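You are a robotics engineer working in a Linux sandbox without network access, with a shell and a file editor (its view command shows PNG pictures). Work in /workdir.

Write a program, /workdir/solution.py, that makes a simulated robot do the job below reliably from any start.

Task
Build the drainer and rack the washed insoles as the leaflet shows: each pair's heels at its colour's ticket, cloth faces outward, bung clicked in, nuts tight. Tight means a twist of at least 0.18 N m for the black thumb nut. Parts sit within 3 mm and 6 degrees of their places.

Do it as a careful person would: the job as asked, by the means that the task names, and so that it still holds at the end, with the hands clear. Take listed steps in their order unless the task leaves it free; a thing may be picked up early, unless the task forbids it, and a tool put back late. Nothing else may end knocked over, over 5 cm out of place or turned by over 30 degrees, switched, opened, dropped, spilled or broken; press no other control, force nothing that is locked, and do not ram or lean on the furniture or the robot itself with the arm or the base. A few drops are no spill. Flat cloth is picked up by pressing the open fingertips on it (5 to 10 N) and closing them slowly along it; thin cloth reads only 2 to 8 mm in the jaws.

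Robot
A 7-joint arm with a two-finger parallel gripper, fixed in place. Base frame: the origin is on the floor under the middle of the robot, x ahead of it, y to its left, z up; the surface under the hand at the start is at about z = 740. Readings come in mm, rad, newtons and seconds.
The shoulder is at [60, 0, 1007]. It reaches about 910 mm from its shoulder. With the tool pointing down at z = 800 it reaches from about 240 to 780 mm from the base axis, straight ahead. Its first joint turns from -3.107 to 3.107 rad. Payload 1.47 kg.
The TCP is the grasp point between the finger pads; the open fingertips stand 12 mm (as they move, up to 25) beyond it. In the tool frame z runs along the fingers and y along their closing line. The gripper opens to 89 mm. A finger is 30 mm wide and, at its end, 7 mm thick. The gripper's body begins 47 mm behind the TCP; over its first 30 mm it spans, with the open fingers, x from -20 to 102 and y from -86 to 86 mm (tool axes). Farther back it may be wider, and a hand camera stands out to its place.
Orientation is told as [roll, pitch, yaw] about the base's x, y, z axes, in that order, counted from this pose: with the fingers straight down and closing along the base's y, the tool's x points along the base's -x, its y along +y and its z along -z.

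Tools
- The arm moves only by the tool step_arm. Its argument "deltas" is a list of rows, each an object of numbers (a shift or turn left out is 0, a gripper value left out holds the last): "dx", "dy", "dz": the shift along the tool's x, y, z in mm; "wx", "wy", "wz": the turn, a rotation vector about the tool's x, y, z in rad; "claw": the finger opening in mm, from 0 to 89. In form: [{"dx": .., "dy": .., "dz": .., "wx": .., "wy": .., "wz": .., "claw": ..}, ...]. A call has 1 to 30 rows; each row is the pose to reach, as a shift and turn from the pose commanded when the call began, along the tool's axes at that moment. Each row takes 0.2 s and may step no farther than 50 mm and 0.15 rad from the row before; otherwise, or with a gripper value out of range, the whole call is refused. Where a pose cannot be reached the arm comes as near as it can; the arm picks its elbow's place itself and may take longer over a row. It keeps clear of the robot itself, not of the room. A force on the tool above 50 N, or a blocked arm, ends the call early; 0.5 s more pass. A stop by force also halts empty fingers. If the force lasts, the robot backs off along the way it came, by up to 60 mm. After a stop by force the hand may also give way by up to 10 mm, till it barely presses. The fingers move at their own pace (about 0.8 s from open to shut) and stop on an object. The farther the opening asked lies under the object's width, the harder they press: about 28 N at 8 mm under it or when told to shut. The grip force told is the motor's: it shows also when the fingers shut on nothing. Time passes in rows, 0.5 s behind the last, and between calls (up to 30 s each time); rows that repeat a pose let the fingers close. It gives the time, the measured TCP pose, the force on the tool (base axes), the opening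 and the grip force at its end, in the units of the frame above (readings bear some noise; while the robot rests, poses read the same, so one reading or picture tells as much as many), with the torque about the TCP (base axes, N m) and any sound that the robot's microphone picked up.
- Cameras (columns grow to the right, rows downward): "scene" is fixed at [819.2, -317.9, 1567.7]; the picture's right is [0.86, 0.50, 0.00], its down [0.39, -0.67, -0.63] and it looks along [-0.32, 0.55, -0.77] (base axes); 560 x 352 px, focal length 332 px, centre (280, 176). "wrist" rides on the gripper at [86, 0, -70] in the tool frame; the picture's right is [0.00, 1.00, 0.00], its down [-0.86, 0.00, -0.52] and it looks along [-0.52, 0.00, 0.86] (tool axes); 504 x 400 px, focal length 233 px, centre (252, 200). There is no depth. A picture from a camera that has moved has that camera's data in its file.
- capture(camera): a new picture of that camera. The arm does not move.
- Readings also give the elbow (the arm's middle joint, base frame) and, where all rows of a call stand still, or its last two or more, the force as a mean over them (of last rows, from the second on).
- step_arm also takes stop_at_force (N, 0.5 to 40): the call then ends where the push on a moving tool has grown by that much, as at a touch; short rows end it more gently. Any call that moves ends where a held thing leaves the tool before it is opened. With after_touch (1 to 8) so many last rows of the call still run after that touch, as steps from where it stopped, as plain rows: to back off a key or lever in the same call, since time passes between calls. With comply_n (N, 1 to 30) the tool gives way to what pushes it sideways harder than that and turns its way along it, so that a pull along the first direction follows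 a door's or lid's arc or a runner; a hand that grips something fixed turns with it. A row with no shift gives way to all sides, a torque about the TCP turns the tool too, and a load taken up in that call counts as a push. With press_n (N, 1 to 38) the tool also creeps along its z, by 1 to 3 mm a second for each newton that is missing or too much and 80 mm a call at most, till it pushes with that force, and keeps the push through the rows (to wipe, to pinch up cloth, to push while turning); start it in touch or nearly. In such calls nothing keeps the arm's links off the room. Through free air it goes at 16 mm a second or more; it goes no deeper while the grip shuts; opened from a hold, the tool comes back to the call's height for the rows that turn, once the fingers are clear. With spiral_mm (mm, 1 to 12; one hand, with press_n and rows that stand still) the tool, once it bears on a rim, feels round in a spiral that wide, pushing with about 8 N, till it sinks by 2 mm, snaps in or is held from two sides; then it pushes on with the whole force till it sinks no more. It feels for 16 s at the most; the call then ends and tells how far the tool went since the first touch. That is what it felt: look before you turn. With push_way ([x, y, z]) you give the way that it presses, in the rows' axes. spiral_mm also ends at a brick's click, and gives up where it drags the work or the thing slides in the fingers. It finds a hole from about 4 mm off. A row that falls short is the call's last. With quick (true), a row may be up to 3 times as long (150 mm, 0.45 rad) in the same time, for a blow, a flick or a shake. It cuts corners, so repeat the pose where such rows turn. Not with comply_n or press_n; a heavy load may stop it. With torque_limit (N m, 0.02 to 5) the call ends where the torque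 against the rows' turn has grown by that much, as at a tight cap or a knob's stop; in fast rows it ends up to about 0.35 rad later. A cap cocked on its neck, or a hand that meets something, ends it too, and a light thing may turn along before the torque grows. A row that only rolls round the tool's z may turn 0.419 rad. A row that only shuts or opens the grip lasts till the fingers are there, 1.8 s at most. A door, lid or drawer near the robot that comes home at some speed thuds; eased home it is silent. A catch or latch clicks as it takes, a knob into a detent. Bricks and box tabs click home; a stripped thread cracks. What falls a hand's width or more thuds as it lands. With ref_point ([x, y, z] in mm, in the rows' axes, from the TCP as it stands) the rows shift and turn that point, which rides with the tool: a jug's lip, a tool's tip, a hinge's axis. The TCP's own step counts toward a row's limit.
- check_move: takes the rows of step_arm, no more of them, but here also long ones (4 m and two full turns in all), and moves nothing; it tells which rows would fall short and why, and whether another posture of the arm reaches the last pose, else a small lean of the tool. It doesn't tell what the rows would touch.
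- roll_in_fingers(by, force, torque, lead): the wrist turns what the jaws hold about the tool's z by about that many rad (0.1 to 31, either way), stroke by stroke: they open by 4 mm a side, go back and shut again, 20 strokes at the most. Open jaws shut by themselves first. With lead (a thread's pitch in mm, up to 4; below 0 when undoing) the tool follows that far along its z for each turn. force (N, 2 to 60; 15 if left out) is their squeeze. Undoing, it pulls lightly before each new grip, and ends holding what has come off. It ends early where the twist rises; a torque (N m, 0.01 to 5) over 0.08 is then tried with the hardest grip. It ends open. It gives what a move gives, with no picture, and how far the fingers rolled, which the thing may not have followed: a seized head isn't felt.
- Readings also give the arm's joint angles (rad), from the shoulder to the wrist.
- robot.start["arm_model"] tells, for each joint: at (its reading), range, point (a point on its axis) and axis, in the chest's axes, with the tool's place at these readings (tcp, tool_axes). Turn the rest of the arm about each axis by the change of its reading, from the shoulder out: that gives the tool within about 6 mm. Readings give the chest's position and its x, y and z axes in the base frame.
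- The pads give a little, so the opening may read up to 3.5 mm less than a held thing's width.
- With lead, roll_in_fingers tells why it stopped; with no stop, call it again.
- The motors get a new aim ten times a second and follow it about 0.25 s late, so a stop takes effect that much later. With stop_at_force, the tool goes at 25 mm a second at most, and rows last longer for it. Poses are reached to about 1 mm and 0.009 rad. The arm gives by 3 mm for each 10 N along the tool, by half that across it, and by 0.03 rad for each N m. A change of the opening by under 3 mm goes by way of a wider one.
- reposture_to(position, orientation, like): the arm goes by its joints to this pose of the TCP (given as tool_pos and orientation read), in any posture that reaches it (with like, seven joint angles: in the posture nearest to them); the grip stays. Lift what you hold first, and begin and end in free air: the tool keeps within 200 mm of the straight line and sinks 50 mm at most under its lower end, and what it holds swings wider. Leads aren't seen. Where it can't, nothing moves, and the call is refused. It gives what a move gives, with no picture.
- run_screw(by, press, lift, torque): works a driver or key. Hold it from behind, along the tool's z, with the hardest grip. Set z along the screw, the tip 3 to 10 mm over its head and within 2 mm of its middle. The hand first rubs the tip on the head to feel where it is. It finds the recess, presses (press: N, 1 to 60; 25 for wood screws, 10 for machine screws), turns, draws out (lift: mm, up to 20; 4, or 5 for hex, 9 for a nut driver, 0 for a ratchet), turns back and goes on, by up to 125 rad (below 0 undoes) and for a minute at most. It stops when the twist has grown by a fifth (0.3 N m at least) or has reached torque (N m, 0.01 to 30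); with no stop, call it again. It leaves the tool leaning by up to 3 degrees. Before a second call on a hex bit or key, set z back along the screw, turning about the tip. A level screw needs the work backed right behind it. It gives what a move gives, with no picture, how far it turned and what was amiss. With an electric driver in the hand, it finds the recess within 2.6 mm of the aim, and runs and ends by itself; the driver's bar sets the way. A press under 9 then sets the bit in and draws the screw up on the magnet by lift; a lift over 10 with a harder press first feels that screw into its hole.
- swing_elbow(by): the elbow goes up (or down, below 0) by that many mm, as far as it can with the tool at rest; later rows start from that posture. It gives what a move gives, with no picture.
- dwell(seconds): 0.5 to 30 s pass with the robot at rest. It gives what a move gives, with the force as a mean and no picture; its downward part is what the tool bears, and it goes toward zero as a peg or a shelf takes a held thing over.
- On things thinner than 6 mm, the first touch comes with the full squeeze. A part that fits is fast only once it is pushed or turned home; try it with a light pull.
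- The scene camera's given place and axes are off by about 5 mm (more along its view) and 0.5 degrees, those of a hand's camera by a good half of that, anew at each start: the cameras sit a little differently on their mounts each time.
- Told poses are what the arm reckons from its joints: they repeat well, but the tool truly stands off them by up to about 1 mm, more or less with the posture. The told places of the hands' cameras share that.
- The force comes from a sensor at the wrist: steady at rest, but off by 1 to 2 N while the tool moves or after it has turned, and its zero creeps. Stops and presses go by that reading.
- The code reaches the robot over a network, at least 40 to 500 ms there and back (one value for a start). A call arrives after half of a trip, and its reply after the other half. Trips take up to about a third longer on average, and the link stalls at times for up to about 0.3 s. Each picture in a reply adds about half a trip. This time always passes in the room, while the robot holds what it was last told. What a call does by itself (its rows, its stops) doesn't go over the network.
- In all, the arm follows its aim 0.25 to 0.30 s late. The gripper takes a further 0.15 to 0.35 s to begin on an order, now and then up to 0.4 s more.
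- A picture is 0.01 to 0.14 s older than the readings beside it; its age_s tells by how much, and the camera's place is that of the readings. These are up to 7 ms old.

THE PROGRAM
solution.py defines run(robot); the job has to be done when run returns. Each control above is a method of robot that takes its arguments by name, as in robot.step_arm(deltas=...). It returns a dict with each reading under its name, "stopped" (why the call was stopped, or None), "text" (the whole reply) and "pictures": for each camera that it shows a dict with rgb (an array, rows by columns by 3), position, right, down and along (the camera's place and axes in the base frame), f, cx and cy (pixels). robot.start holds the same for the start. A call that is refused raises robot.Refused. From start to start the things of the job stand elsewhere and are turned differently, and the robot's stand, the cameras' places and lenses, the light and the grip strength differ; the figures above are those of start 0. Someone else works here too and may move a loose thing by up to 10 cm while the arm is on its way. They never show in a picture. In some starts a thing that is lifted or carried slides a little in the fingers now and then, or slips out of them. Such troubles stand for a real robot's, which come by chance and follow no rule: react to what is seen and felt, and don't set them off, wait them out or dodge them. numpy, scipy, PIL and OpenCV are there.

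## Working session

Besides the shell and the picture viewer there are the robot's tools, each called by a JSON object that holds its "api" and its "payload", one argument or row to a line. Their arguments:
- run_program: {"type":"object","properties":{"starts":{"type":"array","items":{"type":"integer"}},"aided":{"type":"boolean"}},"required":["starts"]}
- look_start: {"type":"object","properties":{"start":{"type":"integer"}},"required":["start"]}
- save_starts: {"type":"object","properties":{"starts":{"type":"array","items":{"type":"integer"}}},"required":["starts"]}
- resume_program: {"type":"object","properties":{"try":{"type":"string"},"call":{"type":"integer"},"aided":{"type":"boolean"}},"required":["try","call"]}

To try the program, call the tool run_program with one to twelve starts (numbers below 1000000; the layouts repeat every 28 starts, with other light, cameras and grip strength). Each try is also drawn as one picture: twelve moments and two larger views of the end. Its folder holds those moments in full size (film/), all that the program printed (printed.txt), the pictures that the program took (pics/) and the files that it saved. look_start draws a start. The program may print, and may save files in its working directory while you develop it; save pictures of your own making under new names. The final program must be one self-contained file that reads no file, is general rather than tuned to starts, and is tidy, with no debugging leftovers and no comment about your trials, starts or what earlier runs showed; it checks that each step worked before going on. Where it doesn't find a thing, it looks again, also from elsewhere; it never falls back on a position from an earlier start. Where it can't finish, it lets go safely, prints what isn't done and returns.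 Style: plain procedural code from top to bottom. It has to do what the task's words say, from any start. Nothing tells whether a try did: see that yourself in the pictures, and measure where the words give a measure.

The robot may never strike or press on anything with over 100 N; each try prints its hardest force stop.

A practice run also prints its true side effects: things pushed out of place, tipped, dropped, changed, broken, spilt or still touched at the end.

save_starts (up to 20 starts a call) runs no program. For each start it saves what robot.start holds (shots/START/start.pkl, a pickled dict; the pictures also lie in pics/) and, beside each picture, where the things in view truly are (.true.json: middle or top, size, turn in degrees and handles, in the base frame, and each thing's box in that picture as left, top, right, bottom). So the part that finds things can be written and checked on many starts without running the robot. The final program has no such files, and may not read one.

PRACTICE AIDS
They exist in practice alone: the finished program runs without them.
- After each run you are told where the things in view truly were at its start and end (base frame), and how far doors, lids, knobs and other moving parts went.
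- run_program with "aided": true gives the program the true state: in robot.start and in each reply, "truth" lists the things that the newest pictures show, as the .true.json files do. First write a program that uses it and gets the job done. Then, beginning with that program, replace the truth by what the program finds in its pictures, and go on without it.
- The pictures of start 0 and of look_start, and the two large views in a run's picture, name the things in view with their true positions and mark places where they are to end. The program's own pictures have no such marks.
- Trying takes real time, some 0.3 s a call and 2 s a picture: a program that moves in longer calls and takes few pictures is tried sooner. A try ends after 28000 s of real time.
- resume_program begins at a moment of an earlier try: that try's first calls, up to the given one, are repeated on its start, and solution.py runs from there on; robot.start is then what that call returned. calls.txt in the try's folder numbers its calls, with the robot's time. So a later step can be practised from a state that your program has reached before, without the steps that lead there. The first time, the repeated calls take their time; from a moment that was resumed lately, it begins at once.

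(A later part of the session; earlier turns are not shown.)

```bash
cd /workdir && wc -l src/*.py && cat src/0_head.py src/a_geom.py src/b_models.py src/c_edges.py
```

```text
    58 src/0_head.py
   138 src/a_geom.py
    99 src/b_models.py
   132 src/c_edges.py
   170 src/d_find.py
   178 src/d_free.py
   258 src/e_arm.py
   209 src/f_plan.py
    88 src/g_job.py
   117 src/h_track.py
   467 src/i_work.py
  1914 total
"""Build the insole drainer and rack the insoles as the leaflet shows.

Every thing is a set of prisms with a pose (a 4 x 4 frame, in mm). Things are found by their colours in
the wrist camera's pictures and placed exactly by their edges. Each part is looked at again before it is
gripped and before it is set in, is felt home, and is looked at once more afterwards.
"""
import functools
import itertools

import cv2
import numpy as np
from numpy.linalg import inv, norm
from scipy.ndimage import maximum_filter1d
from scipy.optimize import linear_sum_assignment
from scipy.spatial.transform import Rotation

SHOULDER = np.array([60.0, 0.0, 1007.0])
MAST = 1.75  # the bearing beyond which the folded arm would meet the robot's own mast
DOWN = np.diag([1.0, -1.0, -1.0, 1.0])
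COLOURS = dict(table=(195, 190, 165), steel=(196, 199, 194), black=(56, 56, 53), hole=(20, 20, 18),
               slot=(85, 85, 82), white=(232, 237, 227), red=(169, 57, 48), teal=(59, 131, 121),
               wood=(183, 150, 103), green=(22, 84, 55), foam=(105, 102, 88), grey=(120, 117, 108),
               blue=(75, 110, 162), orange=(197, 117, 63), purple=(113, 87, 140),
               sole=(151, 147, 127), lit_foam=(235, 238, 215), dim_white=(205, 212, 205), dim_teal=(58, 84, 72))
PAIRS = dict(grey=268, blue=258, orange=250, purple=240)  # lengths, in the leaflet's order from the left
SOLE = [(-100, 0), (-111, 2.2), (-120.5, 8.5), (-126.8, 18), (-129, 29), (-126.8, 40), (-120.5, 49.5), (-111, 55.8),
        (-100, 58), (-55, 58), (-15, 58), (10, 68), (38, 81), (62, 85), (85, 83), (105, 77), (120, 68),
        (127, 59), (129, 50), (126, 39), (117, 26), (103, 13.5), (85, 4), (65, 0)]  # outline at length 258
SLOTS = (-84, -28, 28, 84)  # the tickets' places along the pan's rail
FLOOR, RAIL, SLOT_Y, ROD_TOP, ROD_X = 8.0, 21.2, -131.1, 169.0, 138.0  # from the middle of the pan's underside

# How far a fit may move a thing: shifts (mm) and turns (rad) along and about x, y and z.
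ON_TABLE = (30, 30, 0.01, 1e-5, 1e-5, 0.3)
IN_SLOT = (5, 2, 0.01, 0.03, 1e-5, 0.03)
ACROSS_SLOT = (0.01, 2, 0.01, 0.03, 1e-5, 0.03)
UNROLLED = (10, 10, 10, 1e-5, 0.3, 0.3)
FREELY = (10, 10, 10, 0.3, 0.3, 0.3)

HOLLOW = dict(pan=(152, 144), tub=(143, 124))  # half lengths and widths
ROUND = ('bung', 'nut', 'post')
FREEING = dict(insole=90, post=80)  # how far a part goes straight up to come free
ENTRY = dict(bung=6, comb=21, ticket=11, insole=34, post=161, handle=26, nut=7)  # how far it goes into its seat
# How much too high the hand may stop when a part that slid in the fingers is home.
PLAY = dict(bung=13, comb=4, ticket=8, insole=31, post=12, handle=6, nut=4.5)
# The tilts about its x at which a fallen part comes to rest.
TIPS = dict(bung=(0.876, 1.879, np.pi), **dict.fromkeys(('comb', 'ticket', 'post', 'handle', 'nut'), (np.pi / 2,)))
HALF_SPAN = dict(comb=115, handle=ROD_X, insole=60)  # from the middle of a long part to where it is seated
# Shifts at which to feel for a seat: mostly along the pads, since a part can slide only that way.
SHIFTS = sorted(itertools.product(np.arange(-5.6, 6), (0, 0.9, -0.9)), key=lambda xy: np.hypot(xy[0] - 0.5, 3 * xy[1]))
THREAD = 6.8  # mm of thread that a nut runs down, at 1 mm a turn
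TIGHT = 0.22  # N m felt at the wrist: the 0.18 asked for and a margin
ATTEMPTS = 20  # at each part
SEEN = 0.3  # the share of its edges that must show for a thing to count as seen

STATE = {}
THINGS = []


# ---------------------------------------------------------------- poses and shapes

def pose(x=0.0, y=0.0, z=0.0, yaw=0.0):
    c, s = np.cos(yaw), np.sin(yaw)
    return np.array([[c, -s, 0, x], [s, c, 0, y], [0, 0, 1, z], [0, 0, 0, 1.0]])


def twist(shift=(0, 0, 0), turn=(0, 0, 0)):
    frame = np.eye(4)
    frame[:3, :3] = Rotation.from_rotvec(np.array(turn, float)).as_matrix()
    frame[:3, 3] = shift
    return frame


def apply(frame, points):
    return np.asarray(points, float) @ frame[:3, :3].T + frame[:3, 3]


def raised(frame, height):
    return pose(z=height) @ frame


def turn_of(frame):
    return Rotation.from_matrix(frame[:3, :3]).as_rotvec()


def yaw_of(frame):
    return np.arctan2(frame[1, 0], frame[0, 0])


def unit(vectors):
    return vectors / np.maximum(norm(vectors, axis=-1, keepdims=True), 1e-9)


def rectangle(x0, x1, y0, y1):
    return [(x0, y0), (x1, y0), (x1, y1), (x0, y1)]


def circle(radius, x=0.0, y=0.0, corners=20):
    angles = np.arange(corners) * 2 * np.pi / corners
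    return np.c_[x + radius * np.cos(angles), y + radius * np.sin(angles)]


def prism(outline, low, high, colour, axis=2, caps=None):
    """An outline drawn out along z (axis 2) or y (axis 1), with points along all its edges."""
    outline = np.array(outline, float)
    ahead = np.roll(outline, -1, 0)
    if np.sum(outline[:, 0] * ahead[:, 1] - outline[:, 1] * ahead[:, 0]) < 0:
        outline = outline[::-1]
    sides = np.roll(outline, -1, 0) - outline
    normals = unit(np.c_[sides[:, 1], -sides[:, 0], np.zeros(len(sides))])
    rows = []
    for i, (corner, side) in enumerate(zip(outline, sides)):
        count = int(norm(side) ** 0.7 / 1.9) + 1
        for part in (np.arange(count) + 0.5) / count:
            rows.append([(*(corner + part * side), high), (*unit(side), 0), normals[i], (0, 0, 1)])
            if high - low > 0.5:
                rows.append([(*(corner + part * side), low), (*unit(side), 0), normals[i], (0, 0, -1)])
        count = int((high - low) ** 0.7 / 1.9 + 0.5)
        for part in (np.arange(count) + 0.5) / max(count, 1):
            rows.append([(*corner, low + part * (high - low)), (0, 0, 1), normals[i - 1], normals[i]])
    order = [0, 1, 2] if axis == 2 else [0, 2, 1]
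    bounds = np.array([(*outline.min(0), low), (*outline.max(0), high)])
    return dict(outline=outline, sides=sides, order=order, bounds=bounds, edges=np.array(rows)[:, :, order],
                normals=np.vstack([normals, (0, 0, -1), (0, 0, 1)])[:, order],
                colours=np.array([COLOURS[colour]] * len(sides) + [COLOURS[caps or colour]] * 2, float),
                shades=np.array([0.35] * len(sides) + [0.55 if caps else 0.35] * 2))


def bored(radius, bore, low, high, colour):
    return [prism(circle(radius), low, high, colour), prism(circle(bore), high, high + 0.05, 'hole')]


def thing(kind, solids, frame, **more):
    edges = np.vstack([solid['edges'] for solid in solids])
    return dict(kind=kind, solids=solids, pose=frame, edges=edges, points=edges[:, 0], **more)


def bounds_of(item):
    return np.array([item['points'].min(0), item['points'].max(0)])


def size_of(item):
    return np.ptp(item['points'], axis=0)


def middle_of(item):
    return apply(item['pose'], bounds_of(item).mean(0))


def on_end(item):
    return item['kind'] == 'comb' and abs(item['pose'][2, 0]) > 0.9


def others_than(item):
    return [other for other in THINGS if item is None or other['solids'] is not item['solids']]


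def set_pose(item, frame):
    """Give a thing a new pose; what stands on it goes along."""
    for other in THINGS:
        if other['base'] is item:
            set_pose(other, frame @ inv(item['pose']) @ other['pose'])
    item['pose'] = frame


def cast(things, eye, rays):
    """For each ray the distance to the nearest surface, its shaded colour and the index of its thing."""
    depth = np.where(rays[:, 2] < -1e-3, (STATE['table'] - eye[2]) / np.minimum(rays[:, 2], -1e-3), 1e5) + 1.0
    colour = np.tile(np.array(COLOURS['table'], float), (len(rays), 1))
    owner = np.full(len(rays), -1)
    for index, item in enumerate(things):
        start, ways = apply(inv(item['pose']), eye), rays @ item['pose'][:3, :3] + 1e-9
        for solid in item['solids']:
            origin, way = start[solid['order']], ways[:, solid['order']]
            first, second = (solid['bounds'][0] - origin) / way, (solid['bounds'][1] - origin) / way
            enter, leave = np.minimum(first, second), np.maximum(first, second)
            near = np.flatnonzero(np.maximum(enter.max(1), 0) < np.minimum(leave.min(1), depth))
            if not len(near):
                continue
            way, enter, leave = way[near], enter[near, 2:], leave[near, 2:]
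            offset, sides = solid['outline'] - origin[:2], solid['sides']
            cross = way[:, :1] * sides[:, 1] - way[:, 1:2] * sides[:, 0] + 1e-15
            reach = (offset[:, 0] * sides[:, 1] - offset[:, 1] * sides[:, 0]) / cross
            part = (offset[:, 0] * way[:, 1:2] - offset[:, 1] * way[:, :1]) / cross
            crossed = (part >= 0) & (part < 1) & (reach > enter)
            hits = np.where(crossed & (reach < leave) & (reach > 0), reach, np.inf)
            on_cap = (crossed.sum(1) % 2 == 1) & (enter[:, 0] > 0)
            face = np.where(on_cap, len(sides) + (way[:, 2] < 0), hits.argmin(1))
            reach = np.where(on_cap, enter[:, 0], hits.min(1))
            closer = reach < depth[near]
            near, face = near[closer], face[closer]
            upward = np.clip(solid['normals'][face] @ item['pose'][2, :3], 0, 1)
            depth[near], owner[near] = reach[closer], index
            colour[near] = solid['colours'][face] * (1 - solid['shades'][face] * (1 - upward))[:, None]
    return depth, colour, owner


# ---------------------------------------------------------------- the things of the job

def pan_solids():
    rim = [(152, -119), (152, 144.6), (-152, 144.6), (-152, -119), (-149.5, -119), (-149.5, 142.2), (149.5, 142.2),
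           (149.5, -119)]
    bracket = [(110.2, -11.6), (123.7, -11.6), (123.7, 11.6), (110.2, 11.6), (110.2, 7.9), (120, 7.9), (120, -7.9),
               (110.2, -7.9)]
    solids = [prism(rectangle(-151, 151, -142, 143), 0, FLOOR, 'steel'), prism(rim, 0, 18.2, 'steel'),
              prism(rectangle(-151.6, 151.6, -142.6, -119), 0, RAIL, 'steel'), *bored(13, 6.4, FLOOR, 15, 'steel')]
    solids += [prism(rectangle(x - 12.4, x + 12.4, SLOT_Y - 3.3, SLOT_Y + 3.3), RAIL, RAIL + 0.05, 'slot')
               for x in SLOTS]
    for side in (-1, 1):
        solids += [prism(circle(3.9, side * ROD_X), FLOOR, 149, 'steel'),
                   prism(circle(3.5, side * ROD_X), 149, ROD_TOP, 'steel')]
        solids += [prism([(side * x, y + row) for x, y in bracket], FLOOR, 28.8, 'black') for row in (-60, 60)]
    return solids


def comb_solids():
    outline = [(119, 48), (119, 0), (-119, 0), (-119, 48)]
    for x in np.arange(-98, 99, 28):
        outline += [(x - 8, 48), (x - 4, 42), (x - 4, 14), (x + 4, 14), (x + 4, 42), (x + 8, 48)]
    return [prism(outline, -7, 7, 'white', axis=1)]


def tub_solids():
    corner = circle(17, 126, 107, 12)[:4]
    rim = np.vstack([corner, corner[::-1] * (-1, 1), -corner, corner[::-1] * (1, -1), corner[:1]])
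    return [prism(np.vstack([rim, rim[::-1] * 0.97]), 0, 40, 'green'), prism(rim[:-1] * 0.97, 0, 8, 'green')]


def model(kind, colour=None):
    """A thing of the given kind, with its origin in the middle of its underside."""
    stands = dict(strip=(88, 16, 13.5), stand=(53.5, 22, 10), block=(21, 21, 13))
    colour = colour or dict(pan='steel', comb='white', tub='green', bung='red', nut='black', post='black',
                            handle='teal', leaflet='white').get(kind, 'wood')
    if kind in stands:
        x, y, z = stands[kind]
        solids = [prism(rectangle(-x, x, -y, y), 0, z, colour)]
    elif kind == 'bung':
        solids = [prism(circle(radius), low, high, colour) for radius, low, high in ((6, 0, 6), (11, 6, 9), (7.5, 9, 20))]
    elif kind == 'nut':
        solids = bored(13.5, 4, 0, 12.7, colour)
    elif kind == 'post':
        solids = bored(9, 4.4, 0, 135, colour)
    elif kind == 'handle':
        solids = [prism(rectangle(-152, 152, -13, 13), 0, 12, colour)]
        solids += [prism(circle(4.4, x), 12, 12.05, 'hole') for x in (-ROD_X, ROD_X)]
    elif kind == 'ticket':
        solids = [prism(rectangle(-12, 12, -3, 3), 0, 40, colour)]
    elif kind == 'insole':
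        solids = [prism(np.array(SOLE) * PAIRS[colour] / 258, -3, 3, colour, axis=1, caps='sole')]
    elif kind == 'leaflet':
        solids = [prism([(0, 0), (156, 271), (159, 269), (4, 0)], -218, 218, colour, axis=1)]
    else:
        solids = dict(pan=pan_solids, comb=comb_solids, tub=tub_solids)[kind]()
    item = thing(kind, solids, np.eye(4), colour=colour, base=None, turned=0.0, misses=(), fetched_from=())
    if kind == 'leaflet':
        item['points'] = lattice(range(0, 157, 6), range(-216, 217, 12), [0]) @ [[1, 0, 1.73], [0, 1, 0], [0, 0, 0]]
    return item


def lattice(xs, ys, zs):
    return np.array(list(itertools.product(xs, ys, zs)), float)


def marks_of(item):
    """Groups of points of a standing thing where a colour should (weight above 0) or should not show."""
    kind, teeth = item['kind'], np.arange(-112, 113, 28)
    if kind == 'pan':
        return [('black', 1.0, lattice((-120, 120), (-69, -60, -51, 51, 60, 69), [20])),
                ('black', -1.0, lattice((-120, -90, 90, 120), (-90, -30, 30, 90), [20])),
                ('steel', 0.5, lattice((-135, -45, 45, 135), (-100, -30, 30, 100), [20]))]
    if kind == 'comb':
        return [('bright', 1.0, lattice(teeth, (-2, 2), [47])), ('bright', -0.6, lattice(teeth[1:] - 14, (-2, 2), [47])),
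                ('bright', -0.2, lattice(teeth, (-13, 13), [47])), ('pale', 0.4, lattice(teeth[1:] - 14, [0], [47]))]
    if kind == 'tub':
        rows = np.arange(-98, 99, 28)
        return [('green', 1.0, lattice((-141, 141), rows, [38])), ('green', -0.5, lattice((-153, 153), rows, [38])),
                ('green', 0.5, lattice(rows, (-122, 122), [38])), ('green', -0.5, lattice(rows, (-140, 140), [38])),
                ('edge', 1.0, lattice(range(-90, 0, 20), rows, [65])),
                ('edge', -1.0, lattice(range(-90, 0, 20), rows[1:] - 14, [65]))]
    if kind == 'leaflet':
        ink = [(50, y) for y in (20, 41, 62, -105, -126, -147)] + [(132, y) for y in range(-168, 169, 84)]
        paper = [(50, y) for y in (115, -30, -70, -180, -200)] + [(132, y) for y in range(-210, 211, 84)]
        return [('bright', weight, np.array([(up / 2, y, up * 0.866) for up, y in places]))
                for weight, places in ((-0.7, ink), (1.0, paper))]
    height = size_of(item)[2] * (0.7 if kind == 'bung' else 1.0)
    hull = cv2.approxPolyDP(cv2.convexHull(np.float32(item['points'][:, :2])), 1.0, True)[:, 0]
    corners = np.c_[hull, np.full(len(hull), height)]
    sides = np.roll(corners, -1, 0) - corners
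    rim = np.vstack([corners + part * sides for part in (0.2, 0.5, 0.8)])
    outward = np.tile(unit(np.cross(sides, (0, 0, 1))), (3, 1))
    marks = [(item['colour'], 1.0, rim - 3.5 * outward), (item['colour'], -1.0, rim + 6 * outward)]
    if kind == 'stand':
        marks.append(('black', 0.5, lattice((-30, 30), [0], (70, 135))))
    return marks


# ---------------------------------------------------------------- fitting shapes to pictures

def view_of(picture, tool, opening):
    """A picture of the wrist camera, with the hand that hides a part of it."""
    solids = [prism(rectangle(-40, 40, -60, 60), -150, -45, 'black')]
    for side in (-1, 1):
        inner, tip = side * (opening / 2 - 1), fingertip(opening)
        solids += [prism(rectangle(-17, 17, inner, inner + side * 19), -30, tip + 2, 'black'),
                   prism(rectangle(-21, 21, inner, inner + side * 50), -80, tip - 42, 'black')]
    return dict(hand=thing('hand', solids, tool), f=picture['f'], centre=np.array([picture['cx'], picture['cy']]) - 0.5,
                soft=cv2.GaussianBlur(np.float32(picture['rgb'] * STATE['gain']), (0, 0), 0.6))


def fingertip(opening):
    """How far the fingertips stand beyond the TCP."""
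    return float(np.interp(opening, (20, 40, 60, 89), (25.5, 24.3, 21, 12.5)))


def camera_of(view):
    return view['hand']['pose'] @ STATE['mount']


def project(view, points):
    local = apply(inv(camera_of(view)), points)
    return local[..., :2] / np.maximum(local[..., 2:], 1.0) * view['f'] + view['centre']


def rays_of(view, pixels):
    flat = (np.asarray(pixels, float) - view['centre']) / view['f']
    return unit(np.c_[flat, np.ones(len(flat))]) @ camera_of(view)[:3, :3].T


def sample(image, pixels, how=cv2.INTER_LINEAR):
    pixels = np.float32(pixels)
    return cv2.remap(image, pixels[..., 0], pixels[..., 1], how, borderMode=cv2.BORDER_REPLICATE)


def inside(view, pixels):
    """Whether pixels lie in the picture, above the rows where the wrist may show."""
    return np.all((pixels > 4) & (pixels < np.array(view['soft'].shape[1::-1]) - (5, 35)), -1)


def seen_edges(view, item):
    """The edge points of a thing that a view should show: place, picture normal and change of colour."""
    frame, eye = item['pose'], camera_of(view)[:3, 3]
    point, tangent, face1, face2 = item['edges'].transpose(1, 0, 2)
    to_eye = apply(inv(frame), eye) - point
    front1, front2 = np.sum(face1 * to_eye, 1) > 0, np.sum(face2 * to_eye, 1) > 0
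    pixel = project(view, apply(frame, point))
    keep = inside(view, pixel) & ((front1 != front2) | (front1 & (np.sum(face1 * face2, 1) < 0.87)))
    point, tangent, pixel, distance = point[keep], tangent[keep], pixel[keep], norm(to_eye[keep], axis=1)
    along = unit(project(view, apply(frame, point + tangent)) - pixel)
    normal = np.c_[-along[:, 1], along[:, 0]]
    scene = [item] + others_than(item) + [view['hand']]
    depth, colour, owner = cast(scene, eye, rays_of(view, np.vstack([pixel + 0.8 * normal, pixel - 0.8 * normal])))
    depth, colour, owner = depth.reshape(2, -1), colour.reshape(2, -1, 3), owner.reshape(2, -1)
    direct = cast(scene, eye, rays_of(view, pixel))[0]
    change = colour[0] - colour[1]
    keep = (direct > distance - 1.0) & (norm(change, axis=1) > 6) & (owner == 0).any(0)
    keep &= ~((owner > 0) & (depth < distance - 4)).any(0)
    keep &= (owner != len(scene) - 1).all(0) | (norm(change, axis=1) > 60)
    return point[keep], normal[keep], change[keep]


def edge_strength(view, pixel, normal, change, steps):
    """How much the picture looks like the expected edge at the given steps along each normal."""
    places = pixel[:, None] + steps[:, None] * normal[:, None]
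    ahead = sample(view['soft'], places + 0.7 * normal[:, None], cv2.INTER_CUBIC)
    behind = sample(view['soft'], places - 0.7 * normal[:, None], cv2.INTER_CUBIC)
    known = norm(change, axis=1) > 105
    strength = np.where(known[:, None], np.sum((ahead - behind) * unit(change)[:, None], 2),
                        norm(ahead - behind, axis=2))
    return np.maximum(strength, 0) / (50 + (ahead + behind).mean((1, 2))[:, None] / 2)


def match_edges(view, frame, edges, reach):
    """For each edge point the step along its normal to the edge in the picture, and the trust in it."""
    point, normal, change = edges
    steps = np.arange(-reach - 0.5, reach + 0.6, 0.5)
    strength = edge_strength(view, project(view, apply(frame, point)), normal, change, steps)
    left, middle, right = strength[:, :-2], strength[:, 1:-1], strength[:, 2:]
    peaks = np.where((middle >= left) & (middle > right), middle, 0)
    best = np.argmax(peaks ** 0.7 * np.exp(-(steps[1:-1] / reach) ** 2), 1)
    left, middle, right, peak = (a[np.arange(len(best)), best] for a in (left, middle, right, peaks))
    step = steps[best + 1] + 0.25 * np.clip((right - left) / np.maximum(2 * middle - left - right, 1e-6), -1, 1)
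    return step, peak ** 2 / (peak ** 2 + 0.1 ** 2)


def edge_rows(view, frame, point, normal):
    """How each edge point moves along its normal with a twist of the thing and of the camera."""
    relative = inv(camera_of(view)) @ frame
    local = apply(relative, point)
    slope = np.c_[normal, -np.sum(normal * local[:, :2], 1) / local[:, 2]] * view['f'] / local[:, 2:]
    own = slope @ relative[:3, :3]
    return np.c_[own, np.cross(point, own)], -np.c_[slope, np.cross(local, slope)]


def fit(item, views, reaches, slack=ON_TABLE, axes=None, mount_slack=(1e-6,) * 6):
    """Move a thing within its slack (and the camera on its mount) till its edges lie on those in the views."""
    axes = pose(*item['pose'][:3, 3]) if axes is None else axes
    local, mount = inv(axes) @ item['pose'], STATE['mount']
    if item['kind'] in ROUND:
        slack = np.r_[slack[:3], np.where(abs(local[:3, 2]) > 0.99, 1e-5, slack[3:])]
    stiffness, moved = 0.5 / np.r_[slack, mount_slack] ** 2, np.zeros(12)
    for reach in reaches:
        edges = [seen_edges(view, item) for view in views]
        for _ in range(2):
            matrix, vector = np.diag(stiffness), -stiffness * moved
            for view, (point, normal, change) in zip(views, edges):
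                if len(point):
                    step, trust = match_edges(view, item['pose'], (point, normal, change), reach)
                    weight = trust / (1 + (3 * step / reach) ** 2) * np.where(norm(change, axis=1) > 105, 1, 0.25)
                    rows = np.hstack(edge_rows(view, item['pose'] @ inv(local), apply(local, point), normal))
                    matrix, vector = matrix + rows.T @ (rows * weight[:, None]), vector + rows.T @ (weight * step)
            moved += np.linalg.solve(matrix, vector)
            set_pose(item, axes @ twist(moved[:3], moved[3:6]) @ local)
            STATE['mount'] = mount @ twist(moved[6:9], moved[9:])
    return agreement(item, views)


def agreement(item, views):
    """The share of a thing's expected edges that the views do show."""
    found, count = 0.0, 2
    for view in views:
        edges = seen_edges(view, item)
        if len(edges[0]):
            step, trust = match_edges(view, item['pose'], edges, 3)
            weight = np.clip(norm(edges[2], axis=1) / 105, 0.3, 1)
            found, count = found + np.sum(weight * trust * np.exp(-step ** 2)), count + weight.sum()
    return found / count
```

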